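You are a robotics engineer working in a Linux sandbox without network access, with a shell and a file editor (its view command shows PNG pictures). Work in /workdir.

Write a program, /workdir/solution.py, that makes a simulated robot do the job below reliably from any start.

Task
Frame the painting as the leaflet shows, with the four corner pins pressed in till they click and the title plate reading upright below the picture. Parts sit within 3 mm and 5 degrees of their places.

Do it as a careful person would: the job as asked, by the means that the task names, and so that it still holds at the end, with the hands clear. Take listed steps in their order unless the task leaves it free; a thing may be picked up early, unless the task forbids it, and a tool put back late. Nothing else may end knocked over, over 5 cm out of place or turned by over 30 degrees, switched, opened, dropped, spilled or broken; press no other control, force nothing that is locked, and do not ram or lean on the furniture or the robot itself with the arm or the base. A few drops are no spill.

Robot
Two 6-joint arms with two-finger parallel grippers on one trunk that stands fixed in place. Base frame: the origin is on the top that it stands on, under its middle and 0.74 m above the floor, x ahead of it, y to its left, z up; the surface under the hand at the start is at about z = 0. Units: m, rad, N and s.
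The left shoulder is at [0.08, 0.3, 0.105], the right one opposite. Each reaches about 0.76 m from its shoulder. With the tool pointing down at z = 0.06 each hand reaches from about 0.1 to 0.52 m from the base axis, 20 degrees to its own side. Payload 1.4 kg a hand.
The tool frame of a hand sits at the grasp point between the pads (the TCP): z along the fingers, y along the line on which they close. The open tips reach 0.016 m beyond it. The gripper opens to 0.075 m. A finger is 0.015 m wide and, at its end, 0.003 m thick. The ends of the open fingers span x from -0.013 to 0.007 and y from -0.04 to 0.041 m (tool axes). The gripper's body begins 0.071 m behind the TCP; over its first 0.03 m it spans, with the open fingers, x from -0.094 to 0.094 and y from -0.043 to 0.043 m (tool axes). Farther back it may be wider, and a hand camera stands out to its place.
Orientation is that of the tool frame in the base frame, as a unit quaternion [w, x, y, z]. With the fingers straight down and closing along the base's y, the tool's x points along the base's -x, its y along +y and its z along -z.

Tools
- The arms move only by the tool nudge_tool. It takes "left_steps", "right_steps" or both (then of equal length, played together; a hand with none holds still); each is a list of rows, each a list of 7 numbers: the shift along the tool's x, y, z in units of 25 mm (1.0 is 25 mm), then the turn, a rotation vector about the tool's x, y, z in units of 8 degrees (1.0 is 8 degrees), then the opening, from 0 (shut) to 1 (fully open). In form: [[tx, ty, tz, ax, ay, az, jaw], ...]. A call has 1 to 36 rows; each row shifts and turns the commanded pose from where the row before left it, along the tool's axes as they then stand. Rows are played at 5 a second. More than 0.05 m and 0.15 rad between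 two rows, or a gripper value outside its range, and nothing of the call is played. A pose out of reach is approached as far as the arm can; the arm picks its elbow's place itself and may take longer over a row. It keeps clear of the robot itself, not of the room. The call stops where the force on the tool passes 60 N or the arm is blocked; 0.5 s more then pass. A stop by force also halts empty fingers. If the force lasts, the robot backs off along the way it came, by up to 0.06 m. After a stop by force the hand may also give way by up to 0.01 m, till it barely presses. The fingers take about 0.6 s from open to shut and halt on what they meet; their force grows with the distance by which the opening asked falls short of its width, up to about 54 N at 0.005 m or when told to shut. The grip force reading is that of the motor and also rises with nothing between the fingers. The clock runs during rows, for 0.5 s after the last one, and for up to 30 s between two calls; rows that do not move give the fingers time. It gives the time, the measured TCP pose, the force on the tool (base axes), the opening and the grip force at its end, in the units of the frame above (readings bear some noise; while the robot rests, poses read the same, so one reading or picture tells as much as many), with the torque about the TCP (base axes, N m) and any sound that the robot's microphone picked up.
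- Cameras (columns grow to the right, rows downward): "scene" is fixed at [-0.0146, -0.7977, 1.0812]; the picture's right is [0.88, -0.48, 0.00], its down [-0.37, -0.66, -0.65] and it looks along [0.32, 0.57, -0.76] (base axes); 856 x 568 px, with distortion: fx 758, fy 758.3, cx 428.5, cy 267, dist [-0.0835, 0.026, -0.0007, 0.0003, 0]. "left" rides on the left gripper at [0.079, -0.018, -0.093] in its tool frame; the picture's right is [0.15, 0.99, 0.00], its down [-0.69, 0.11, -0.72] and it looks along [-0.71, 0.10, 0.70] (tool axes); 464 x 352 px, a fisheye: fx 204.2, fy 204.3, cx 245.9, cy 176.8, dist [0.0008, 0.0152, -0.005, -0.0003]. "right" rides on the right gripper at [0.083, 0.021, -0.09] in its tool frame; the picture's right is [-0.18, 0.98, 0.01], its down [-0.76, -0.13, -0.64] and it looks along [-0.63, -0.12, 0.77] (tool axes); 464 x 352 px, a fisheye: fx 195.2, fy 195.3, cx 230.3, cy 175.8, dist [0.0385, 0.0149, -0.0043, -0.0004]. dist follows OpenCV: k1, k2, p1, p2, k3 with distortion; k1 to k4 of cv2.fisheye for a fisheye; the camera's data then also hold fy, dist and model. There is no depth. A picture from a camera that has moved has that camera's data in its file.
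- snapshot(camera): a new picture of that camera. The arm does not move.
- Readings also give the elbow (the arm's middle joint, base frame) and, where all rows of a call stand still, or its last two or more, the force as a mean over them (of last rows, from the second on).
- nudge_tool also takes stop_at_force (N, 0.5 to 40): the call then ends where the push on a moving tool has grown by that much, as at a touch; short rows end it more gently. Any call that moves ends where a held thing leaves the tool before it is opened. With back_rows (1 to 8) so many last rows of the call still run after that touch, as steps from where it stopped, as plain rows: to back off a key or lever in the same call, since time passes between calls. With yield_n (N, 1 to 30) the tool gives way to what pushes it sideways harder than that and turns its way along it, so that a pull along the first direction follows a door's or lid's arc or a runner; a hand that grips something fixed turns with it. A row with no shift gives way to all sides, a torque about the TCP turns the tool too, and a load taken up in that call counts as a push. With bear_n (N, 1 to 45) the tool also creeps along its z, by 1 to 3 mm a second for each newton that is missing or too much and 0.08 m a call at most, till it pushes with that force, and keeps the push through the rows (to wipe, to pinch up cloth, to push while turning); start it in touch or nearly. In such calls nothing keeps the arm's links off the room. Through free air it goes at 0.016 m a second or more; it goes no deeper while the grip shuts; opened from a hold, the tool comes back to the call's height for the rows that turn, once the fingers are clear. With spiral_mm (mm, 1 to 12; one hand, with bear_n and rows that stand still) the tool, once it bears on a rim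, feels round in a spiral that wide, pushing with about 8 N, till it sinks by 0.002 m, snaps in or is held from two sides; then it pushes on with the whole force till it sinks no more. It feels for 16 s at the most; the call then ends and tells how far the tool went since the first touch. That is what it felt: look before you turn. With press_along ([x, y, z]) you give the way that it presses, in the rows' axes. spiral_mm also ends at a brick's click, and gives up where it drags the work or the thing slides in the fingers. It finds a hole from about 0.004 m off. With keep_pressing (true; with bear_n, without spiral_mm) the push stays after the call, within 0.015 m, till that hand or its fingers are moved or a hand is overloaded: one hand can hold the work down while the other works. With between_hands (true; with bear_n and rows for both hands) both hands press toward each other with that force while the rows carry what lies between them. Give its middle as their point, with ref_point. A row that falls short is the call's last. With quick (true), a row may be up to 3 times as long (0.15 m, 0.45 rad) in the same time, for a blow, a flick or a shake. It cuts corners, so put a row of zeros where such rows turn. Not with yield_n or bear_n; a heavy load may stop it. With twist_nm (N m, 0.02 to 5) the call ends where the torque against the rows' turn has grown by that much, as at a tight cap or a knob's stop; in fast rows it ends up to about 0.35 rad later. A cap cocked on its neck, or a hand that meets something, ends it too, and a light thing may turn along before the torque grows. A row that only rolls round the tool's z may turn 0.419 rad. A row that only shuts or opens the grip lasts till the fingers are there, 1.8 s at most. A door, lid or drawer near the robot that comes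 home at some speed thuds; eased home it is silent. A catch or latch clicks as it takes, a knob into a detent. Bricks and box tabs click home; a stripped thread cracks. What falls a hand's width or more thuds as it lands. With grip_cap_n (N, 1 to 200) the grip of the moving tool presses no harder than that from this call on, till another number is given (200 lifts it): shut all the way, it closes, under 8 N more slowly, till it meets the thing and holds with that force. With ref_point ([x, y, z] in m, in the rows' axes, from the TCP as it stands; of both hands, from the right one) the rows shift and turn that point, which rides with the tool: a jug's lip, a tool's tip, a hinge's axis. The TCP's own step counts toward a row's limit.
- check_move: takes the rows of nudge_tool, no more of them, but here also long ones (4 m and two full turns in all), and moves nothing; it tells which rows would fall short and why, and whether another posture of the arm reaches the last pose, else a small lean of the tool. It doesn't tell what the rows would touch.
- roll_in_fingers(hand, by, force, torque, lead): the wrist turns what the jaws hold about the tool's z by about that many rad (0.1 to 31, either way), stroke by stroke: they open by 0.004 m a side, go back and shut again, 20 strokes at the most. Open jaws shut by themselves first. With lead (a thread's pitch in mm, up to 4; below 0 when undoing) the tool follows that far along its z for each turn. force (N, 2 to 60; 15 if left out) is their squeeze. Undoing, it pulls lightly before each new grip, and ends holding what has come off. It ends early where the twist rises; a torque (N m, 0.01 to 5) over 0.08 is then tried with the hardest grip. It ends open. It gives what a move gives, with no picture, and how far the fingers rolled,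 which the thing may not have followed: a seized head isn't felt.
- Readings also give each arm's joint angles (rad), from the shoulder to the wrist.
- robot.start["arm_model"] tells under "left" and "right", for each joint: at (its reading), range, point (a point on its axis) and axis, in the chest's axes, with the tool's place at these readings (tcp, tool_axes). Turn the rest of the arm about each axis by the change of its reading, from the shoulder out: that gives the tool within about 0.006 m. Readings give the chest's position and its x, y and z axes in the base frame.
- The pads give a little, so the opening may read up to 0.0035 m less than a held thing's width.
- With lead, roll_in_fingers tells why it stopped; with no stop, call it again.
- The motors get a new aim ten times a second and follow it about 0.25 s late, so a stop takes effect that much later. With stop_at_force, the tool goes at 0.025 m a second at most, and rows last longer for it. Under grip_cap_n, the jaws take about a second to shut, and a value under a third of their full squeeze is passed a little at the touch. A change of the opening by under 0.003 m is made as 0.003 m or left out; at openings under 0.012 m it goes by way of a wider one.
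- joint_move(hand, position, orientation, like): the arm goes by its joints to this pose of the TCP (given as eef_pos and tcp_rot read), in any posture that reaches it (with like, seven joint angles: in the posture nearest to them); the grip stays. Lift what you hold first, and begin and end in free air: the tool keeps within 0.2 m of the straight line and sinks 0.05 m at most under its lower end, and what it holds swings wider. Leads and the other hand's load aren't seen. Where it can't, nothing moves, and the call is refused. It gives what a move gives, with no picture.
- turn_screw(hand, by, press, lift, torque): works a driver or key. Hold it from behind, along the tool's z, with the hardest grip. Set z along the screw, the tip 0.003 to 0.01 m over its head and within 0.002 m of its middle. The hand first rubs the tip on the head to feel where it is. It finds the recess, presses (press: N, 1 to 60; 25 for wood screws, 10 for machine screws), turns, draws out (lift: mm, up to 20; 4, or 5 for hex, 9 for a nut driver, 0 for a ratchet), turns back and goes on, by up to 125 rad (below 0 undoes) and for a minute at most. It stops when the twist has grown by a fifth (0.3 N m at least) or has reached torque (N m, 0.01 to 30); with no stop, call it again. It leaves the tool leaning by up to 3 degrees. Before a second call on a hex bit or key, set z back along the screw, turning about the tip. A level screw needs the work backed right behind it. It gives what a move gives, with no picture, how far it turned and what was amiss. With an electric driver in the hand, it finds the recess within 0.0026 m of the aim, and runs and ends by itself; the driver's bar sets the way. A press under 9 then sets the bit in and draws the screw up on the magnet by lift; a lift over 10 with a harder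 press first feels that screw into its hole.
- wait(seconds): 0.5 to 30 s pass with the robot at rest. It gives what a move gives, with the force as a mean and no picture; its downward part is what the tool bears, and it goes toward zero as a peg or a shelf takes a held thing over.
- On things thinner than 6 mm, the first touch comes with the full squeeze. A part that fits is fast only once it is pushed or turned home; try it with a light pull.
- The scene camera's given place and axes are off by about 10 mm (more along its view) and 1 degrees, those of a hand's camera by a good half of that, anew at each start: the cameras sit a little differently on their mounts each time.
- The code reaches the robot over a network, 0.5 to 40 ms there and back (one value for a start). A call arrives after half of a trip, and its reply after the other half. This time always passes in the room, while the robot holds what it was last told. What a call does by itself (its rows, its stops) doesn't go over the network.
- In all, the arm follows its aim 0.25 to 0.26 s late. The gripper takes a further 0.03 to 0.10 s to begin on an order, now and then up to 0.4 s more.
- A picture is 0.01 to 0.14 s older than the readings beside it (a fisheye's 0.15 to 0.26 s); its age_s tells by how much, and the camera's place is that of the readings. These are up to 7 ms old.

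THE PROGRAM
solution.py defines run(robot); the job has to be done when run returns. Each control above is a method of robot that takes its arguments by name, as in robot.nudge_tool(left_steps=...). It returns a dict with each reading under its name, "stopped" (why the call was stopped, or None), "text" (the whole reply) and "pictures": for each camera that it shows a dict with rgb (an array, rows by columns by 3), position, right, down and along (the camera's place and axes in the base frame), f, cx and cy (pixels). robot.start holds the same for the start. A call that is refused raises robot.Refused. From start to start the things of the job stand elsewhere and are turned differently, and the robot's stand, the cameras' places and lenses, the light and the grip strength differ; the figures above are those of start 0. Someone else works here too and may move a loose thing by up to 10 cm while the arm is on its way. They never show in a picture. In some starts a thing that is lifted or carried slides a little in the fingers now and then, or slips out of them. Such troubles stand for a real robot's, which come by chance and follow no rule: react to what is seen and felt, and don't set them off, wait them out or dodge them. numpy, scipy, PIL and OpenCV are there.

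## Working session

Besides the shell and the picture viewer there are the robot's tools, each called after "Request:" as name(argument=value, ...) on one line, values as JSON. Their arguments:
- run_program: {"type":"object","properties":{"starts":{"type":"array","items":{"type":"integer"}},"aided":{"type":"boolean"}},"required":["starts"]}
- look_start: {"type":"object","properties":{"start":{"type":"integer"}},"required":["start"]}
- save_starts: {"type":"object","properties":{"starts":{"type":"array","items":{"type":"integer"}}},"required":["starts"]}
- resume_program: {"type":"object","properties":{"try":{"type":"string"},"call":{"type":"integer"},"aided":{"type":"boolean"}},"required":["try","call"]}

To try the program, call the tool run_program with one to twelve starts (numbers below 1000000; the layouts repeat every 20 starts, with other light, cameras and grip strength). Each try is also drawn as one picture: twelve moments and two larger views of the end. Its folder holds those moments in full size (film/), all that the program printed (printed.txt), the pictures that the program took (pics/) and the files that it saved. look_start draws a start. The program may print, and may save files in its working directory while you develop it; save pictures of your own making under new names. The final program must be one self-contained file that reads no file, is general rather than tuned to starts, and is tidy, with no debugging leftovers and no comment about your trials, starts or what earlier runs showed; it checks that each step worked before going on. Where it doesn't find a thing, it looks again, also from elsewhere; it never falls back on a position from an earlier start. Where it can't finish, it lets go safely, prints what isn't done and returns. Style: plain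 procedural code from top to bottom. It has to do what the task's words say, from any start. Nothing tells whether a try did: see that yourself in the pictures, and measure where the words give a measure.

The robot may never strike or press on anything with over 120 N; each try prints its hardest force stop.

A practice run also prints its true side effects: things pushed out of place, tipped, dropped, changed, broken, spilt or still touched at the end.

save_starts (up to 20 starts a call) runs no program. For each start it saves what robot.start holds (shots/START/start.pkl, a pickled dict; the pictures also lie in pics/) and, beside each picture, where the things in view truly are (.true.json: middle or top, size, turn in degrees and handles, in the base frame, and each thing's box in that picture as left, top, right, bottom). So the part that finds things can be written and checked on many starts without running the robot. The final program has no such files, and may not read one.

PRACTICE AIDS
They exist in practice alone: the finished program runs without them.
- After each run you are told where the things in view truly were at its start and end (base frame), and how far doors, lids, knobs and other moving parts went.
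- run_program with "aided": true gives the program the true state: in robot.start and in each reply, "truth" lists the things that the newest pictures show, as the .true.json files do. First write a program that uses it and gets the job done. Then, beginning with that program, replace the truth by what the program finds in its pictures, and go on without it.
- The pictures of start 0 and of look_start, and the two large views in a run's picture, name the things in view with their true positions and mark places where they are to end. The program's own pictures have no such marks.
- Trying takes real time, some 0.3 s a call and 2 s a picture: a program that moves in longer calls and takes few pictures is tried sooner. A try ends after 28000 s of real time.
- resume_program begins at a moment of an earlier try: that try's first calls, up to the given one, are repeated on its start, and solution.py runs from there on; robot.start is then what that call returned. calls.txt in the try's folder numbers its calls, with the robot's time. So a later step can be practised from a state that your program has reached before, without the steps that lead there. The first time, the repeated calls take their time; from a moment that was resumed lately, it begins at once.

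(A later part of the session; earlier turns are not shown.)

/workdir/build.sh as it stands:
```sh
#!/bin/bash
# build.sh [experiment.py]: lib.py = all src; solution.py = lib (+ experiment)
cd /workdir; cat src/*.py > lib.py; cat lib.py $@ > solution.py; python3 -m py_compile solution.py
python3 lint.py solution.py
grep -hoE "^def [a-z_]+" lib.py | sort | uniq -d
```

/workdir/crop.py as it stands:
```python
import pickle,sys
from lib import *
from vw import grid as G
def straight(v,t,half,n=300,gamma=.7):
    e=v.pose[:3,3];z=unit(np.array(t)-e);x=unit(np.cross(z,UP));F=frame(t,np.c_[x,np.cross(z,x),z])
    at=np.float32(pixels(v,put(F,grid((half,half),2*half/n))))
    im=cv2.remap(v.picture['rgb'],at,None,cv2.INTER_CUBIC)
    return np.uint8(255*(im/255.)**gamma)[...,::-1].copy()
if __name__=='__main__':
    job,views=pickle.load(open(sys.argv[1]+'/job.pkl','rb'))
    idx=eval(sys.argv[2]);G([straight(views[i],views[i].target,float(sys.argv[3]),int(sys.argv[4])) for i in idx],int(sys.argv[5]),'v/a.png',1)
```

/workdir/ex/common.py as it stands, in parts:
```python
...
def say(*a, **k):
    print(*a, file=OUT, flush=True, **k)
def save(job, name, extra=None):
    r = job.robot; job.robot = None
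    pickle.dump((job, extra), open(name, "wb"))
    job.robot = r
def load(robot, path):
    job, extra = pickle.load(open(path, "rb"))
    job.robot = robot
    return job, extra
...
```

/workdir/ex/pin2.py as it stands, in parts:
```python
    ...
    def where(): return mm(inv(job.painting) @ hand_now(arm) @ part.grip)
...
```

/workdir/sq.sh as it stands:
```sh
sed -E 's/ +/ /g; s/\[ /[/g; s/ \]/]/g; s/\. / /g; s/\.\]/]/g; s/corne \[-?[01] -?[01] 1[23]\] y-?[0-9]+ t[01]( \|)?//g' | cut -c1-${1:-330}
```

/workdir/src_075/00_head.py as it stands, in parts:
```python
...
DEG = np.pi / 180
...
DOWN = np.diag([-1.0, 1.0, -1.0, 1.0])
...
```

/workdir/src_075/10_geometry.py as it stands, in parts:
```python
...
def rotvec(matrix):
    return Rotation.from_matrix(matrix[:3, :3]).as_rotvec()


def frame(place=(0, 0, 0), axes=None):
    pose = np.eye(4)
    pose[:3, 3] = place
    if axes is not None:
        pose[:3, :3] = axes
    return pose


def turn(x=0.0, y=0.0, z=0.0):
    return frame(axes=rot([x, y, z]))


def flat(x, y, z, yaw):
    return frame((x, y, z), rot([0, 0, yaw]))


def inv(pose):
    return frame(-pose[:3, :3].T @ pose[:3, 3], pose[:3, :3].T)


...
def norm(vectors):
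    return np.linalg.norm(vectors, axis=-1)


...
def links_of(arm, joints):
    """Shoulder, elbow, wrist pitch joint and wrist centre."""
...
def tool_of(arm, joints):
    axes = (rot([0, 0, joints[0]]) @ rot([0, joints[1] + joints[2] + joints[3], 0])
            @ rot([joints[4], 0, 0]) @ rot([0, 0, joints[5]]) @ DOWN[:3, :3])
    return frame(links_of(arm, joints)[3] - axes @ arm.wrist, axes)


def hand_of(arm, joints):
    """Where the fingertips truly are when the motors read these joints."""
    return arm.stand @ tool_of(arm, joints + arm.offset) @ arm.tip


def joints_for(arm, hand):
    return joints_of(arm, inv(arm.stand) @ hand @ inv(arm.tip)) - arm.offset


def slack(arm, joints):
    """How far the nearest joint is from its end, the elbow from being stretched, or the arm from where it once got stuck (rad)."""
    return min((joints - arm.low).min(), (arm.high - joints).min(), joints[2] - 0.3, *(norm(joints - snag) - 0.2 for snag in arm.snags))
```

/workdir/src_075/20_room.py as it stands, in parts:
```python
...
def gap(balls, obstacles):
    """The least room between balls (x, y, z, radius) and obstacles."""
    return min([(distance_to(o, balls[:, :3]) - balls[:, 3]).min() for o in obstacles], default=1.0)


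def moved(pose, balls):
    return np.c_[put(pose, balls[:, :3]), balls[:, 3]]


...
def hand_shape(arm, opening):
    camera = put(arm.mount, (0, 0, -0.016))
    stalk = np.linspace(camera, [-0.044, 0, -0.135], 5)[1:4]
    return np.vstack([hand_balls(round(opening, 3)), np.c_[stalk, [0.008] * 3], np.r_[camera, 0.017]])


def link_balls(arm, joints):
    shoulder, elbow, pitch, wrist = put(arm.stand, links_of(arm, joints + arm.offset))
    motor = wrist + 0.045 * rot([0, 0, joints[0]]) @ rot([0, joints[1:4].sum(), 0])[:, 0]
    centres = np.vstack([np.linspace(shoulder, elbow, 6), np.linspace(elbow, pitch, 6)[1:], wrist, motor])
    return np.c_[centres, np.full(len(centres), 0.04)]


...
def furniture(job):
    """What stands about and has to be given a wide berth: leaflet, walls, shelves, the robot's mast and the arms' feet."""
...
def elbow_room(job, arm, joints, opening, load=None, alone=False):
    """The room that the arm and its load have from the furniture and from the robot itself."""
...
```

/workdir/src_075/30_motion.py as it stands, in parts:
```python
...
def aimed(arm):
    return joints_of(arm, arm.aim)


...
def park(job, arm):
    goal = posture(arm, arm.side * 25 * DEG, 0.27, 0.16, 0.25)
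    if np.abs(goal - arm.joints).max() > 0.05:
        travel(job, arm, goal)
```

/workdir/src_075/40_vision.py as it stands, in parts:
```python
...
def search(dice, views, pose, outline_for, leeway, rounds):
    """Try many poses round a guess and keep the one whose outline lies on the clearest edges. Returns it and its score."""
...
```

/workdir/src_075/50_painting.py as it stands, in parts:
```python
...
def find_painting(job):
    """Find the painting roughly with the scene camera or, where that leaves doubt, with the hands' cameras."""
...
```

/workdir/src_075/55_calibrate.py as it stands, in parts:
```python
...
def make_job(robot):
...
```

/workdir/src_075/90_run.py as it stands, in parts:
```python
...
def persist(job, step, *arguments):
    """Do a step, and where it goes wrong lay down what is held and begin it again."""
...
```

```bash
cd /workdir && cat > t100.py <<'E'
from data import *
import re
for run in sorted(glob.glob("runs/*/out.txt")):
    txt=open(run,errors="ignore").read(); calls=[int(m) for m in re.findall(r"! (\d+) \{[^}]*robot's body",txt)]
    if not calls: continue
    d=run[:-8]
    try:
        job,_=pickle.load(open(sorted(glob.glob(d+"/m*.pkl"))[0],'rb')); f=open(d+"/log.pkl",'rb')
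    except Exception as e: print(d,calls[:3],"no log"); continue
    log={}
    while True:
        try: e=pickle.load(f); log[e[0]]=e
        except EOFError: break
    job.site=getattr(job,"site",job.board); last=None
    for c in calls:
        if c not in log: continue
        e=log[c]; arm=[a for a in job.arms if a.name==e[1]][0]
        if last is not None and norm(e[3]-last)<.15: continue
        last=e[3]
        H=moved(hand_of(arm,e[3]),hand_shape(arm,.016)); L=link_balls(arm,e[3]); mine=np.vstack([H,L[4:]])
        rad=norm(mine[:,:2])-mine[:,3]; i=rad.argmin()
        print(d[5:],c,e[1],e[3],"tip",hand_of(arm,e[3])[:3,3],"nearest to axis",mine[i],round(rad[i],3),i-len(H),"furn",np.array([gap(mine,[f]) for f in furniture(job)[3:]]),"self",round((cdist(H[:,:3],L[:6,:3])-H[:,3,None]-L[:6,3]).min(),3),"cam",H[-1,:3])
E
python3 t100.py | sed -E 's/ +/ /g'
```

```text
068_start209 781 right [-1.213 -0.435 2.369 -2.378 0.424 0.663] tip [ 0.179 -0.497 0.018] nearest to axis [ 0.019 -0.215 0.346 0.04 ] 0.176 1 furn [0.089 0.259 0.218 0.145 0.452 0.028] self 0.057 cam [ 0.054 -0.42 0.055]
071_start220 109 left [ 1.408 -0.227 2.252 -1.881 -0.412 1.316] tip [0.191 0.426 0.032] nearest to axis [0.049 0.259 0.362 0.04 ] 0.224 1 furn [0.119 0.29 0.253 0.19 0.03 0.49 ] self 0.068 cam [0.228 0.435 0.173]
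073_start309 327 left [-1.473 -0.354 2.312 -1.943 -0.498 1.511] tip [-0.049 0.128 0.042] nearest to axis [0.075 0.088 0.185 0.04 ] 0.076 8 furn [0.01 0.044 0.04 0.033 0.05 0.279] self 0.063 cam [-0.083 0.118 0.183]
075_start419 664 right [ 1.658 -0.164 2.35 -1.835 -0.85 1.133] tip [ 0.217 -0.174 0.077] nearest to axis [ 0.044 -0.099 0.134 0.04 ] 0.069 8 furn [0.114 0.046 0.015 0.031 0.284 0.026] self 0.05 cam [ 0.169 -0.186 0.213]
075_start419 877 right [ 1.665 -0.079 2.383 -1.955 -0.874 1.14 ] tip [ 0.217 -0.167 0.06 ] nearest to axis [ 0.042 -0.096 0.113 0.04 ] 0.064 8 furn [0.112 0.026 0.011 0.027 0.28 0.03 ] self 0.056 cam [ 0.167 -0.18 0.195]
075_start419 964 right [ 1.663 -0.159 2.347 -1.829 -0.855 1.115] tip [ 0.216 -0.174 0.078] nearest to axis [ 0.043 -0.099 0.134 0.04 ] 0.068 8 furn [0.113 0.045 0.015 0.03 0.284 0.026] self 0.051 cam [ 0.167 -0.187 0.213]
075_start419 1224 right [ 1.689 -0.009 2.202 -1.843 -0.862 1.1 ] tip [ 0.209 -0.13 0.08 ] nearest to axis [ 0.033 -0.061 0.136 0.04 ] 0.029 8 furn [ 0.103 0.025 -0.021 -0.009 0.246 0.066] self 0.087 cam [ 0.159 -0.147 0.215]
075_start419 1258 right [ 1.67 -0.161 2.352 -1.838 -0.855 1.107] tip [ 0.215 -0.173 0.077] nearest to axis [ 0.042 -0.1 0.133 0.04 ] 0.068 8 furn [0.112 0.045 0.015 0.031 0.285 0.026] self 0.05 cam [ 0.166 -0.188 0.212]
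075_start419 1381 right [ 1.667 -0.08 2.388 -1.969 -0.876 1.145] tip [ 0.217 -0.166 0.058] nearest to axis [ 0.042 -0.096 0.113 0.04 ] 0.064 8 furn [0.112 0.026 0.011 0.027 0.281 0.03 ] self 0.057 cam [ 0.167 -0.18 0.193]
075_start419 1555 right [ 1.658 -0.159 2.348 -1.838 -0.855 1.124] tip [ 0.217 -0.173 0.077] nearest to axis [ 0.044 -0.098 0.134 0.04 ] 0.068 8 furn [0.114 0.045 0.014 0.03 0.283 0.027] self 0.051 cam [ 0.168 -0.186 0.213]
075_start419 2091 right [ 1.658 -0.044 2.39 -1.971 -0.904 1.126] tip [ 0.221 -0.168 0.059] nearest to axis [ 0.044 -0.096 0.106 0.04 ] 0.065 8 furn [0.114 0.021 0.011 0.027 0.281 0.03 ] self 0.058 cam [ 0.166 -0.179 0.192]
075_start419 2158 right [ 1.658 -0.148 2.348 -1.842 -0.858 1.115] tip [ 0.217 -0.173 0.076] nearest to axis [ 0.044 -0.098 0.132 0.04 ] 0.067 8 furn [0.114 0.043 0.013 0.029 0.283 0.027] self 0.052 cam [ 0.168 -0.186 0.212]
075_start419 2222 right [ 1.475 -0.147 2.612 -2.351 -1.014 1.421] tip [ 0.251 -0.197 0.042] nearest to axis [ 0.078 -0.123 0.09 0.04 ] 0.106 8 furn [0.13 0.037 0.045 0.065 0.308 0.003] self 0.04 cam [ 0.188 -0.211 0.172]
075_start419 2224 right [ 1.58 -0.066 2.526 -2.168 -0.998 1.211] tip [ 0.238 -0.188 0.049] nearest to axis [ 0.06 -0.115 0.088 0.04 ] 0.089 8 furn [0.13 0.025 0.031 0.05 0.3 0.009] self 0.047 cam [ 0.173 -0.201 0.178]
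075_start419 2257 right [ 1.665 0.075 2.418 -2.042 -0.96 1.044] tip [ 0.223 -0.172 0.049] nearest to axis [ 0.043 -0.099 0.08 0.04 ] 0.067 8 furn [0.113 0.007 0.014 0.03 0.283 0.027] self 0.061 cam [ 0.159 -0.182 0.178]
```

```bash
cd /workdir && cat > ex/p11.py <<'E'
import re
def rows_for(arm, path):
    rows, aim = [], arm.aim
    for j in path:
        goal = tool_of(arm, j); way, spin = (goal - aim)[:3, 3], rotvec(inv(aim) @ goal)
        rows.append(np.r_[way @ aim[:3, :3] / 0.025, spin / (8 * DEG), 0.25].tolist()); aim = goal
    return rows
def probe(job, arm, path):
    r = job.robot.r.check_move(**{arm.name + "_steps": rows_for(arm, path)})
    return r["text"]
def main(robot):
    job = make_job(robot)
    find_painting(job); persist(job, calibrate)
    for arm in job.arms: park(job, arm)
    arm = job.arms[1]
    j = np.array([1.658, -0.164, 2.35, -1.835, -0.85, 1.133])
    for swing_to in (1.0, 1.5, 1.6, 1.7, 1.8):
        a = j.copy(); a[0] = 0; b = j.copy(); b[0] = swing_to
        say(swing_to, probe(job, arm, [*np.linspace(aimed(arm), a, 7)[1:], *np.linspace(a, b, 30)])[:400])
    out = []
    for k in range(100000):
        arm = job.arms[k % 2]
        mast = len(out) % 2
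        x, y = job.dice.uniform([-0.05, -0.25], [0.3, 0.25]) + (0 if mast else (0, arm.base[1]))
        z = job.dice.uniform(0.0, 0.12); yaw, lean, roll = job.dice.uniform([-np.pi, 0, -np.pi], [np.pi, 1.05, np.pi])
        goal = joints_for(arm, flat(x, y, z, yaw) @ turn(y=lean) @ turn(z=roll) @ DOWN)
        if slack(arm, goal) < 0.05: continue
        H = moved(hand_of(arm, goal), hand_shape(arm, 0.02)); mine = np.vstack([H, link_balls(arm, goal)[4:]])
        if (mine[:, 2] - mine[:, 3]).min() < 0: continue
        room = elbow_room(job, arm, goal, 0.02, alone=True)
        if not -0.012 < room < 0.012 or gap(mine, furniture(job)[:4]) < 0.012 or (gap(mine, furniture(job)[4:7]) < 0.012) != mast: continue
        via = aimed(arm) * 0.5 + goal * 0.5
        path = [*np.linspace(aimed(arm), via, 7)[1:], *np.linspace(via, goal, 31)[1:]]
        if min(elbow_room(job, arm, q, 0.02, alone=True) for q in path[::3]) < room - 0.001: continue
        try: out.append((arm.name, path, probe(job, arm, path)))
        except robot.Refused as e: say("refused", str(e)[:100])
        if len(out) >= 500: break
    save(job, "probe.pkl", out)
E
./build.sh ex/common.py ex/p11.py
```

```text
(no output)
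```

Request:
run_program(starts=[419])

```text
start 419: the program ran to its end; ended at 118 s after 549 calls; force stops 0; side effects: none; picture: runs/076_start419/film.png
truly, at the start (base frame, m): drilled frame rail middle [0.216, 0.16, 0.008], turned -174.0 degrees; long frame rail middle [0.351, 0.268, 0.008], turned 5.0 degrees; short frame rail middle [0.462, -0.272, 0.008], turned 89.0 degrees; short frame rail middle [0.497, -0.441, 0.008], turned -174.0 degrees; title plate middle [0.32, 0.373, 0.007], turned -119.0 degrees; corner pin middle [0.175, -0.148, 0.007], turned -119.0 degrees; corner pin middle [0.318, -0.23, 0.007], turned 155.0 degrees; corner pin middle [0.171, -0.463, 0.007], turned 123.0 degrees; corner pin middle [0.413, -0.212, 0.007], turned -23.0 degrees; framing board middle [0.309, -0.033, 0.012], turned -86.0 degrees; mounted painting middle [0.309, -0.033, 0.005], turned -86.0 degrees; framing leaflet middle [0.572, -0.015, 0.122], turned -86.0 degrees
truly, at the end (base frame, m): drilled frame rail middle [0.216, 0.16, 0.008], turned -174.0 degrees; long frame rail middle [0.351, 0.268, 0.008], turned 5.0 degrees; short frame rail middle [0.462, -0.272, 0.008], turned 89.0 degrees; short frame rail middle [0.497, -0.441, 0.008], turned -174.0 degrees; title plate middle [0.32, 0.373, 0.007], turned -119.0 degrees; corner pin middle [0.175, -0.148, 0.007], turned -119.0 degrees; corner pin middle [0.318, -0.23, 0.007], turned 155.0 degrees; corner pin middle [0.171, -0.463, 0.007], turned 123.0 degrees; corner pin middle [0.413, -0.212, 0.007], turned -23.0 degrees; framing board middle [0.309, -0.033, 0.012], turned -86.0 degrees; mounted painting middle [0.309, -0.033, 0.005], turned -86.0 degrees; book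 middle [0.47, 0.794, 0.241], turned -86.0 degrees
```

```bash
cd /workdir && head -12 runs/076_start419/out.txt | cut -c1-420
```

```text
calibrated 20 1.0038 [0.5 0.7 0.6 0.5 0.7 0.5] [True, True]
=== MARK calibrate call 43 t 89.4 real 76 cpu 15
1.0 every row is in reach
1.5 right hand would fall short: row 34, 35, 36 (row 34: the arm would meet the robot's body; short by 0.007 m and 0.035 rad; no clear posture reaches the last pose from here; it does with the tool turned by [-0.087, -0.244, 0.0] rad about the base axes)
1.6 right hand would fall short: row 32, 33, 34, 35, 36 (row 32: the arm would meet the robot's body; short by 0.008 m and 0.035 rad; no clear posture reaches the last pose from here; it does with the tool turned by [-0.07, 0.209, -0.14] rad about the base axes)
1.7 right hand would fall short: row 31, 32, 33, 34, 35, 36 (row 31: the arm would meet the robot's body; short by 0.01 m and 0.052 rad; no clear posture reaches the last pose from here; it does with the tool turned by [-0.087, 0.192, -0.14] rad about the base axes)
1.8 right hand would fall short: row 30, 31, 32, 33, 34, 35, 36 (row 30: the arm would meet the robot's body; short by 0.01 m and 0.052 rad; no clear posture reaches the last pose from here; it does with the tool turned by [-0.105, 0.192, -0.14] rad about the base axes)
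```

```bash
cd /workdir && cat > t101.py <<'E'
from data import *
import re,collections
job,out=pickle.load(open("runs/076_start419/probe.pkl",'rb'))
A={a.name:a for a in job.arms}; S=[]; why=collections.Counter()
for name,path,text in out:
    m=re.search(r"\(row (\d+): ([^;]*);",text); why[m and m[2]]+=1
    if m and "body" not in m[2] and "meet" not in m[2]: continue
    k=int(m[1])-1 if m else len(path)-1
    S.append((A[name],path[k],bool(m)))
    if m and k>0: S.append((A[name],path[k-1],False))
if __name__=="__main__":
    print(why); R=[]
    for arm,j,bad in S:
        if not bad: continue
        H=moved(hand_of(arm,j),hand_shape(arm,.02)); L=link_balls(arm,j); mine=np.vstack([H,L[4:]])
        F=furniture(job); g=[gap(mine,F[4:7]),gap(mine,F[7:]),(cdist(H[:,:3],L[:6,:3])-H[:,3,None]-L[:6,3]).min()-.022]
        R.append((min(g),f"{arm.name[0]} {j.round(2)} g{(np.array(g)*1000).round()} wrist{(L[-2,:3]*100).round()} motor{(L[-1,:3]*100).round()} cam{(H[-1,:3]*100).round()} tip{(hand_of(arm,j)[:3,3]*100).round()}"))
    for r in sorted(R)[::-1][:32]: print(r[1])
    print(np.histogram([r[0] for r in R],np.arange(-.012,.05,.004))[0])
E
python3 t101.py | bash sq.sh 200
```

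```text
Counter({None: 398, "the arm would meet the robot's body": 99, 'the arm would meet the other arm': 3})
l [-1.24 -0.24 2.1 -1.75 -0.19 0.53] g[67 38 36] wrist[13 12 21] motor[14 8 21] cam[-0 19 19] tip[5 17 5]
l [-1.4 0.73 0.93 -1.78 -0.06 1.1] g[45 32 186] wrist[15 -14 20] motor[15 -19 21] cam[1 -14 15] tip[9 -15 2]
r [-1.73 -0.06 2.22 -1.69 0.55 -1.19] g[233 32 31] wrist[4 -48 16] motor[3 -52 14] cam[18 -48 18] tip[17 -42 5]
l [1.65 -0.41 2.12 -1.74 -0.06 0.73] g[153 38 31] wrist[5 47 24] motor[5 51 24] cam[18 40 19] tip[10 44 6]
l [1.05 -0.29 2.14 -1.73 0.29 1.04] g[185 24 28] wrist[16 46 21] motor[18 50 21] cam[22 35 13] tip[12 42 3]
r [-1.42 -0.49 2.14 -1.65 -0.21 -1.35] g[126 24 24] wrist[8 -44 24] motor[9 -49 24] cam[19 -42 15] tip[8 -43 6]
r [1.44 0.76 0.84 -1.57 0.37 1.94] g[25 23 171] wrist[12 15 21] motor[12 19 21] cam[22 16 11] tip[10 16 3]
l [-1.23 0.52 1.46 -1.71 -0.54 -0.47] g[21 106 73] wrist[19 -4 16] motor[21 -8 15] cam[14 10 14] tip[9 2 2]
r [-1.29 -0.28 2.23 -1.81 0.03 1.69] g[177 19 34] wrist[11 -46 19] motor[12 -50 19] cam[-2 -48 13] tip[6 -45 1]
l [-1.52 -0.19 2.01 -1.54 0.24 1.79] g[18 43 44] wrist[8 11 23] motor[8 7 22] cam[-3 8 13] tip[8 16 5]
r [1.26 0.35 1.58 -1.84 0.36 -0.1] g[17 131 93] wrist[17 2 19] motor[18 7 18] cam[7 -8 15] tip[9 -1 2]
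r [1.07 -0.44 2.3 -1.95 0.19 -0.68] g[79 17 17] wrist[14 -16 20] motor[16 -12 20] cam[0 -18 14] tip[8 -15 2]
l [-1.19 -0.06 2.07 -2.37 -0.6 -0.38] g[17 47 50] wrist[16 7 19] motor[18 3 21] cam[11 16 9] tip[8 2 3]
l [-0.98 -0.4 2.15 -1.71 -0.33 0.26] g[99 16 18] wrist[16 17 23] motor[18 13 23] cam[2 23 20] tip[7 17 6]
l [1.2 -0.67 2.48 -2.17 -0.28 1.7] g[98 15 21] wrist[11 42 18] motor[13 46 20] cam[26 41 18] tip[22 44 3]
l [-1.44 0.44 1.45 -2.65 -0.01 0.01] g[14 15 235] wrist[12 -11 21] motor[13 -15 24] cam[8 -6 7] tip[13 -20 4]
r [-1.05 0.04 2.07 -1.57 0.25 1.79] g[255 12 40] wrist[17 -48 18] motor[19 -51 15] cam[5 -50 10] tip[12 -40 1]
l [1.18 -0.48 2.15 -1.68 0.04 -0.9] g[138 16 12] wrist[12 44 24] motor[14 48 24] cam[0 37 19] tip[8 42 6]
r [1.43 0.46 1.36 -1.77 0.23 0.37] g[11 89 109] wrist[12 8 20] motor[12 12 20] cam[11 -5 14] tip[9 3 2]
l [1.8 -0.52 2.16 -1.68 0.22 1.08] g[137 16 11] wrist[4 44 24] motor[3 48 24] cam[16 43 15] tip[4 42 5]
l [-1.11 -0.08 2.1 -1.71 -0.02 1.41] g[11 33 47] wrist[16 12 19] motor[18 9 17] cam[3 7 13] tip[9 16 2]
r [0.77 -0.21 2.28 -1.86 0.26 -1.4] g[37 11 30] wrist[18 -18 17] motor[22 -15 16] cam[8 -8 14] tip[9 -15 1]
l [-1.39 0.08 1.94 -1.78 -0.3 0.11] g[11 53 26] wrist[11 6 19] motor[12 2 17] cam[3 18 18] tip[4 14 3]
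r [1.36 -0.69 2.34 -1.87 0.19 1.5] g[73 11 15] wrist[9 -18 22] motor[10 -14 23] cam[19 -22 13] tip[11 -15 3]
r [-1.03 -0.08 2.07 -1.69 -0.18 -0.42] g[229 17 10] wrist[17 -48 20] motor[19 -51 18] cam[16 -34 15] tip[11 -41 3]
l [-0.63 -0.64 2.72 -3 -0.41 0.32] g[113 10 40] wrist[18 22 15] motor[20 20 18] cam[9 18 4] tip[21 9 2]
l [0.33 -0.33 2.21 -1.69 -0.14 0.98] g[211 21 10] wrist[22 35 20] motor[26 37 20] cam[21 21 18] tip[18 28 4]
l [1.27 -0.53 2.31 -1.86 0.56 1.3] g[125 16 9] wrist[11 43 21] motor[12 48 21] cam[19 41 8] tip[5 45 3]
l [-1.43 0.41 1.45 -1.69 0.05 1.82] g[9 99 169] wrist[12 -5 20] motor[12 -9 19] cam[0 -11 12] tip[8 -3 2]
l [-1.42 -0.1 2.13 -2.83 -0.28 -0.26] g[9 116 117] wrist[11 4 20] motor[11 0 23] cam[9 9 6] tip[8 -6 4]
l [-0.07 -0.23 2.2 -1.61 -0.53 1.6] g[152 17 9] wrist[23 29 19] motor[27 29 18] cam[26 14 20] tip[17 17 7]
l [-1.08 0.2 1.96 -1.69 -0.65 1.15] g[9 81 93] wrist[18 9 16] motor[20 5 14] cam[6 3 20] tip[2 8 6]
[6 12 17 22 9 18 5 5 3 1 2 1 1 0 0]
```

```bash
cd /workdir && cat > t102.py <<'E'
from t101 import *
from scipy.optimize import least_squares
r=A["right"]; j=np.array([1.658,-0.164,2.35,-1.835,-0.85,1.133])
for s,b in ((1.35,0),(1.4,1),(1.5,1),(1.6,1),(1.7,1),(1.8,1)): q=j.copy(); q[0]=s; S.append((r,q,b))
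for q in ([1.665,-0.079,2.383,-1.955,-0.874,1.14],[1.689,-0.009,2.202,-1.843,-0.862,1.1],[1.658,-0.044,2.39,-1.971,-0.904,1.126],[-1.213,-0.435,2.369,-2.378,0.424,0.663]): S.append((r,np.array(q),0))
T=np.array([tool_of(a,j)@frame((0,0,.0155)) for a,j,b in S]); L=np.array([links_of(a,j) for a,j,b in S]); y=np.array([b for a,j,b in S])
def seg(P,a,b):
    d=b-a; t=np.clip(((P-a)*d).sum(-1)/(d*d).sum(-1),0,1); return norm(P-a-t[...,None]*d)
p0=np.array([-.01,-.02,.02, -.03,-.06,.04, -.08,-.1,.04, 0,-.1,.04, -.044,-.16,.04, .08,-.11,.03,   .06,.02,.1,.05,  .05,.05,.1,.03, .045])
def model(p,full=False):
    H=p[:18].reshape(6,3); C=np.einsum('nij,kj->nki',T[:,:3,:3],np.c_[H[:,0],np.zeros(6),H[:,1]])+T[:,None,:3,3]
    C=np.concatenate([C,L[:,3:4],L[:,2:3]],1); R=np.r_[H[:,2],.04,.04]
    x,z,h,rp,rm,zm,zn,rn,ru=p[18:]
    Ca=C.copy(); Ca[...,1]=abs(Ca[...,1])
    D=[seg(Ca,np.array([x,.3-h,z]),np.array([x,.3+h,z]))-rp, seg(C,np.array([0,0,0.]),np.array([0,0,zm]))-rm, seg(C,np.array([0,0,zn]),np.array([-.1,0,.8]))-rn, seg(C,L[:,0:1],L[:,1:2])-ru]
    D=np.stack(D,1)-R
    return D if full else D.reshape(len(S),-1).min(1)
def res(p):
    d=model(p); return np.r_[np.where(y,np.maximum(d+.0005,0),np.maximum(-d+.0005,0))*1000,(p-p0)*20]
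if __name__=="__main__":
    rng=np.random.default_rng(0); best=None
    for k in range(25):
        o=least_squares(res,(p0 if best is None or k%2 else best.x)+rng.normal(size=len(p0))*.012,loss="soft_l1",max_nfev=40)
        if best is None or o.cost<best.cost: best=o
    p=best.x; print(best.cost); print(p[:18].reshape(6,3),p[18:]); d=model(p); print(np.sort(d[y==1])[-8:],np.sort(d[y==0])[:8],d[-10:])
    D=model(p,True)[y==1]; print(collections.Counter(tuple(map(int,np.unravel_index(e.argmin(),e.shape))) for e in D))
E
time python3 t102.py
```

```text
551.5321371527598
[[-0.017 -0.024  0.007]
 [-0.014 -0.052  0.039]
 [-0.049 -0.107  0.048]
 [-0.03  -0.083  0.049]
 [-0.037 -0.149  0.051]
 [ 0.097 -0.138 -0.017]] [0.073 0.064 0.058 0.053 0.07  0.031 0.086 0.033 0.063]
[0.01  0.011 0.012 0.015 0.015 0.018 0.019 0.026] [-0.027 -0.024 -0.022 -0.021 -0.018 -0.018 -0.013 -0.012] [ 0.002  0.001 -0.001 -0.003 -0.003 -0.003 -0.004  0.022 -0.005  0.037]
Counter({(0, 1): 34, (1, 1): 20, (0, 3): 13, (3, 3): 12, (0, 2): 8, (3, 1): 6, (1, 3): 4, (3, 2): 3, (2, 1): 1, (2, 5): 1, (1, 5): 1, (0, 5): 1, (3, 7): 1, (2, 3): 1, (2, 4): 1})
real	0m37.991s
user	1m14.414s
sys	0m0.095s
```

```bash
cd /workdir && ls && wc -l src/* && cat build.sh && cat src/20_room.py src/30_motion.py
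```

```text
__pycache__
build.sh
cal.py
crop.py
data.py
dev.py
dips.py
e.py
e1.py
e10.py
e11.py
e12.py
e13.py
e2.py
e3.py
e4.py
e5.py
e6.py
e7.py
e8.py
e9.py
ed.py
ex
final.py
geo.py
inhand.pkl
kin.pkl
lib.py
lint.py
o1.txt
o2.txt
par.sh
pics
runs
sh.sh
shots
solution.py
sq.sh
src
src_051
src_055
src_061
src_067
src_070
src_072
src_074
src_075
st.sh
start0
t1.py
t10.py
t100.py
t101.py
t102.py
t11.py
t12.py
t13.py
t14.py
t15.py
t16.py
t17.py
t18.py
t2.py
t20.py
t21.py
t21b.py
t22.py
t23.py
t24.py
t25.py
t26.py
t27.py
t28.py
t29.py
t3.py
t30.py
t31.py
t32.py
t33.py
t34.py
t35.py
t36.py
t37.py
t38.py
t39.py
t4.py
t40.py
t41.py
t42.py
t43.py
t44.py
t45.py
t46.py
t47.py
t48.py
t49.py
t5.py
t50.py
t51.py
t52.py
t53.py
t54.py
t55.py
t56.py
t57.py
t58.py
t59.py
t6.py
t60.py
t61.py
t62.py
t63.py
t64.py
t65.py
t66.py
t67.py
t7.py
t70.py
t71.py
t72.py
t73.py
t74.py
t75.py
t76.py
t77.py
t78.py
t79.py
t8.py
t80.py
t81.py
t82.py
t83.py
t84.py
t85.py
t86.py
t87.py
t88.py
t89.py
t9.py
t90.py
t91.py
t92.py
t93.py
t94.py
t95.py
t96.py
t97.py
t98.py
t99.py
trk.py
v
vw.py
    44 src/00_head.py
   172 src/10_geometry.py
   110 src/20_room.py
   178 src/30_motion.py
   256 src/40_vision.py
   148 src/50_painting.py
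   134 src/55_calibrate.py
   152 src/58_parts.py
    93 src/59_holes.py
   174 src/60_survey.py
   188 src/62_looks.py
   202 src/70_grasps.py
   259 src/72_handling.py
   201 src/80_rails.py
   239 src/84_pins.py
    51 src/90_run.py
  2601 total
#!/bin/bash
# build.sh [experiment.py]: lib.py = all src; solution.py = lib (+ experiment)
cd /workdir; cat src/*.py > lib.py; cat lib.py $@ > solution.py; python3 -m py_compile solution.py
python3 lint.py solution.py
grep -hoE "^def [a-z_]+" lib.py | sort | uniq -d
# ---------------------------------------------------------------- keeping clear of things

def block(pose, low, high):
    """An obstacle: a box between two corners given in the pose's frame."""
    low, high = np.array(low, float), np.array(high, float)
    return inv(pose @ frame((low + high) / 2)), (high - low) / 2


def distance_to(obstacle, points):
    over = np.abs(put(obstacle[0], points)) - obstacle[1]
    return norm(np.maximum(over, 0)) + np.minimum(over.max(-1), 0)


def gap(balls, obstacles):
    """The least room between balls (x, y, z, radius) and obstacles."""
    return min([(distance_to(o, balls[:, :3]) - balls[:, 3]).min() for o in obstacles], default=1.0)


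def moved(pose, balls):
    return np.c_[put(pose, balls[:, :3]), balls[:, 3]]


@lru_cache
def hand_balls(opening):
    """Fingers and gripper body as balls in the hand's frame, whose origin lies between the fingertips."""
    balls = []
    for back, near, far, thick in FINGER_SECTIONS:
        for x, side in product(np.linspace(near - thick / 2, far + thick / 2, 4), (-1, 1)):
            balls.append([x, side * (opening + thick) / 2, -max(back, thick / 2, -1.1 * x), thick / 2])
    balls += [[x, y, -0.105, 0.014] for x in (-0.005, -0.043, -0.081) for y in (-0.03, 0.0, 0.03)]
    balls += [[-0.044, 0, -back, 0.032] for back in (0.13, 0.17)]
    return np.array(balls)


def hand_shape(arm, opening):
    camera = put(arm.mount, (0, 0, -0.016))
    stalk = np.linspace(camera, [-0.044, 0, -0.135], 5)[1:4]
    return np.vstack([hand_balls(round(opening, 3)), np.c_[stalk, [0.008] * 3], np.r_[camera, 0.017]])


def link_balls(arm, joints):
    shoulder, elbow, pitch, wrist = put(arm.stand, links_of(arm, joints + arm.offset))
    motor = wrist + 0.045 * rot([0, 0, joints[0]]) @ rot([0, joints[1:4].sum(), 0])[:, 0]
    centres = np.vstack([np.linspace(shoulder, elbow, 6), np.linspace(elbow, pitch, 6)[1:], wrist, motor])
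    return np.c_[centres, np.full(len(centres), 0.04)]


def leaflet(job):
    return block(job.site @ frame((0, 0.17, TABLE_TOP)) @ turn(x=-35 * DEG), (-0.211, 0, 0), (0.211, 0.025, 0.33))


def furniture(job):
    """What stands about and has to be given a wide berth: leaflet, walls, shelves, the robot's mast and the arms' feet."""
    things = [leaflet(job),
              block(flat(*job.site[:3, 3], -np.pi / 2), (-2, 0.37, -1), (2, 1, 1)),
              block(job.site, (-1, -0.3, -1), (-0.62, 1, 1)),
              block(frame(), (-1, -2, -1), (REAR, 2, 1))]
    things += [block(frame(), (-0.2, -half, -0.1), (half, half, top)) for half, top in MAST]
    return things + [block(frame(arm.base), (-0.085, -0.075, -0.2), (0.077, 0.075, 0.02)) for arm in job.arms]


def fixtures(job):
    """The painting and the two holder blocks on the board."""
    return [block(pose, np.multiply(low, job.scale), np.multiply(high, job.scale))
            for pose, (low, high) in zip([job.painting] * 2 + [job.board] * 2, FIXTURES)]


def floors(job):
    return [block(job.board, np.r_[-BOARD, -0.1] * job.scale, np.r_[BOARD, BOARD_TOP] * job.scale),
            block(job.board, (-2, -2, -0.5), (2, 2, TABLE_TOP * job.scale))]


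def clutter(job, but=None):
    """Fixtures, a margin over the canvas, and all parts that lie somewhere."""
    lying = [part for part in job.parts if part is not but and part.pose is not None and part.grip is None]
    canvas = block(job.painting, np.r_[-CANVAS, 0] * job.scale, np.r_[CANVAS, CANVAS_TOP + 0.0018] * job.scale)
    return fixtures(job) + [canvas] + [block(part.pose, low * job.scale, high * job.scale)
                                       for part in lying for low, high in part.boxes]


def part_balls(job, part):
    """A part as balls in its own frame."""
    balls = []
    for low, high in part.boxes:
        radius = np.sort(high - low)[1] / 2
        inset = np.minimum(radius, (high - low) / 2)
        count = 2 + int(norm(high - low - 2 * inset) / max(radius, 0.006))
        balls += [[*centre, radius] for centre in np.linspace(low + inset, high - inset, count)]
    return np.array(balls) * job.scale


def other(job, arm):
    return job.arms[arm is job.arms[0]]


def elbow_room(job, arm, joints, opening, load=None, alone=False):
    """The room that the arm and its load have from the furniture and from the robot itself."""
    shape = hand_shape(arm, opening) if load is None else np.vstack([hand_shape(arm, opening), load])
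    hand, links = moved(hand_of(arm, joints), shape), link_balls(arm, joints)
    mate = other(job, arm)
    theirs = np.vstack([link_balls(mate, mate.joints), moved(hand_now(mate), hand_shape(mate, mate.jaw)[::-3])])
    mine = np.vstack([hand, links[4:]])
    apart = [(cdist(a[:, :3], b[:, :3]) - a[:, 3, None] - b[:, 3]).min() for a, b in ((mine, theirs), (hand, links[:6]))]
    return min(gap(mine, furniture(job)), 1.0 if alone else apart[0] - 0.015, apart[1] - 0.022)


def load_of(job, arm):
    return None if arm.held is None else moved(arm.held.grip, part_balls(job, arm.held))


# ---------------------------------------------------------------- moving

SETTLING_ROWS = 2
STIFFNESS = np.array([400, 400, 300, 13, 13, 13])  # N m / rad, of the joints


class Trouble(Exception):
    """A step did not work out."""


def hand_now(arm):
    return hand_of(arm, arm.joints)


def take_readings(job, reply):
    job.time = reply["time_s"]
    job.clicks += any(sound in str(reply.get("heard")) for sound in ("snap", "click"))
    for arm in job.arms:
        arm.joints = arm.zero + arm.sense * np.array(reply[arm.name + "_joint angles"])[USED_JOINTS]
        arm.opening = reply[arm.name + "_opening"]
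        arm.force = np.array(reply.get(arm.name + "_mean force", reply[arm.name + "_wrist_force"]))


def play(job, arm, path, jaw=None):
    """Command a list of postures, one a row, and let the arm come to rest. Returns the reply, with "cut" set if it ended early."""
    arm.jaw = min(max(arm.jaw if jaw is None else jaw, 0.0), FULL_OPENING)
    rows, aim = [], arm.aim
    for joints in [*path] + [path[-1]] * SETTLING_ROWS:
        goal = tool_of(arm, joints)
        way, spin = (goal - aim)[:3, 3], rotvec(inv(aim) @ goal)
        count = 1 + int(max(norm(way) / 0.045, norm(spin) / 0.14))
        for i in range(count):
            axes = aim[:3, :3] @ rot(spin * i / count)
            rows.append(np.r_[way @ axes / count / 0.025, spin / count / (8 * DEG), arm.jaw / FULL_OPENING].tolist())
        aim = goal
    for first in range(0, len(rows), 36):
        reply = job.robot.nudge_tool(**{arm.name + "_steps": rows[first:first + 36]})
        take_readings(job, reply)
        arm.aim = tool_of(arm, arm.joints)
        arm.opening *= "left the tool" not in str(reply["stopped"])
        reply["cut"] = bool(reply["stopped"]) or "out of reach" in reply["text"]
        if reply["cut"]:
            return reply
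    arm.aim = aim
    return reply


def lose(part):
    """Note that a part is no longer where it was, and keep the last place where it surely lay."""
    part.last = part.pose if part.last is None else part.last
    part.pose, part.seat, part.grip, part.creep = None, None, None, np.zeros(3)


def still_held(arm):
    part = arm.held
    if part is not None and arm.opening < 0.003:
        part.pose, arm.held = hand_now(arm) @ part.grip, None
        lose(part)
        raise Trouble(f"the {part.name} slipped out of the fingers")


def aimed(arm):
    return joints_of(arm, arm.aim)


def set_jaw(job, arm, opening):
    play(job, arm, [aimed(arm)], opening)


def pause(job, arm, seconds):
    play(job, arm, [aimed(arm)] * max(1, round(5 * seconds) - 5))


def line(arm, start, goal, step=0.012):
    """Postures along a straight line between two poses of the hand."""
    spin = rotvec(inv(start) @ goal)
    count = 1 + int(max(norm((goal - start)[:3, 3]), 0.15 * norm(spin)) / step)
    return [joints_for(arm, frame(start[:3, 3] * (1 - t) + goal[:3, 3] * t, start[:3, :3] @ rot(spin * t)))
            for t in np.linspace(0, 1, count + 1)[1:]]


def glide(job, arm, goal, step=0.012):
    """Move the hand in a straight line from where it truly is, allowing for the lag by which it trails its command."""
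    lag = aimed(arm) - arm.joints
    return play(job, arm, [joints + lag for joints in line(arm, hand_now(arm), goal, step)])


def shift(job, arm, by, step=0.012):
    """Move the hand's command by a vector without turning it."""
    start = hand_of(arm, aimed(arm))
    return play(job, arm, line(arm, start, frame(by) @ start, step))


def steer(job, arm, point, target, tolerance, tries):
    """Bring a point of the hand to a target in free air, by the readings. Tells whether it got there."""
    for attempt in range(tries + 1):
        miss = target - put(hand_now(arm), point)
        if norm(miss * [1, 1, 0.7]) < tolerance:
            return True
        if attempt == tries or arm.force[2] > 11:
            return False
        shift(job, arm, miss * (0.5 if attempt else 0.8), 0.006)


def swing(arm, start, goal, arch):
    """Postures eased from one to another, with the shoulder lifting the hand by an arch on the way."""
    a, b = tool_of(arm, start), tool_of(arm, goal)
    turning = max(norm(rotvec(inv(a) @ b)), np.abs(goal - start).max(), 2 * arch)
    count = 2 + int(max(norm((a - b)[:3, 3]) / 0.028, turning / 0.09))
    t = (1 - np.cos(np.linspace(0, np.pi, count + 1)[1:, None])) / 2
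    path = start + (goal - start) * t
    path[:, 1] -= arch * 2 * np.sqrt(t * (1 - t))[:, 0]
    return list(np.clip(path, arm.low + 0.02, arm.high - 0.02))


def is_free(job, arm, path, berth):
    """Whether a path keeps a safe distance from everything; near its ends, as much as they do."""
    load, things = load_of(job, arm), clutter(job) + floors(job)
    opening = max(arm.jaw, arm.opening)
    shape = hand_shape(arm, opening) if load is None else np.vstack([hand_shape(arm, opening), load])

    def room(joints):
        return np.array([gap(moved(hand_of(arm, joints), shape), things), elbow_room(job, arm, joints, opening, load)])

    ends = [(joints, room(joints) - 0.004) for joints in (path[0], path[-1])]
    wanted = np.array([0.025, berth])
    return all((room(joints) >= np.min([wanted] + [had + 1.2 * wanted * np.abs(joints - end).max() for end, had in ends], axis=0)).all()
               for joints in path[2::4] + path[::4] + path[1::2])


def posture(arm, bearing, radius, height, lean=0.0, roll=0.0):
    """Joints that put the fingertips at a bearing and radius from the arm's foot, leaning outward."""
    return joints_for(arm, flat(*arm.base[:2], height, bearing) @ frame((radius, 0, 0)) @ turn(y=-lean) @ turn(z=roll) @ DOWN)


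def find_way(job, arm, goal):
    """A path through free air to a posture, or None. A tighter one is sought only where there is no roomy one."""
    start = aimed(arm)
    for (berth, nearest, highest), attempt in product(((0.025, 0.25, 0.18), (0.022, 0.15, 0.26), (0.014, 0.15, 0.26)), range(200)):
        stops = [start, goal]
        for share in ([], [0.5], [0.0, 1.0])[(attempt > 3) + (attempt > 50)]:
            near = start + (goal - start) * share
            via = posture(arm, near[0], *job.dice.uniform([nearest, 0.1, 0.1], [0.42, highest, 0.4]), near[5])
            stops.insert(-1, np.clip(via + job.dice.normal(size=6) * [0.25, 0, 0, 0, 0.2, 0.6], arm.low + 0.05, arm.high - 0.05))
        path = [joints for a, b in zip(stops, stops[1:]) for joints in swing(arm, a, b, 0.1 * (attempt % 4))]
        if is_free(job, arm, [start] + path, berth):
            return path + [goal]
    return None


def follow(job, arm, path, jaw=None):
    """Go along a path. The fingers close on the way, or open at its end as far as there is room."""
    if path is None:
        raise Trouble(f"the {arm.name} arm has no free way")
    jaw = arm.jaw if jaw is None else jaw
    reply = play(job, arm, path, min(jaw, arm.jaw))
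    if reply["cut"]:
        still_held(arm)
        arm.snags.append(path[-1])
        play(job, arm, path[np.argmin(norm(path - arm.joints))::-1][1:] or path[:1])
        raise Trouble(f"the {arm.name} arm was held up: {reply['stopped'] or 'out of reach'}")
    # Rows are relative, so the tracked command would drift from the robot's if the readings did not pull it back.
    arm.aim = tool_of(arm, 0.7 * path[-1] + 0.3 * arm.joints)
    for opening in np.arange(jaw, arm.jaw + 0.003, -0.01):
        if elbow_room(job, arm, arm.joints, opening, alone=True) > 0:
            return set_jaw(job, arm, opening)


def travel(job, arm, goal, jaw=None):
    follow(job, arm, find_way(job, arm, goal), jaw)


def park(job, arm):
    goal = posture(arm, arm.side * 25 * DEG, 0.27, 0.16, 0.25)
    if np.abs(goal - arm.joints).max() > 0.05:
        travel(job, arm, goal)
```

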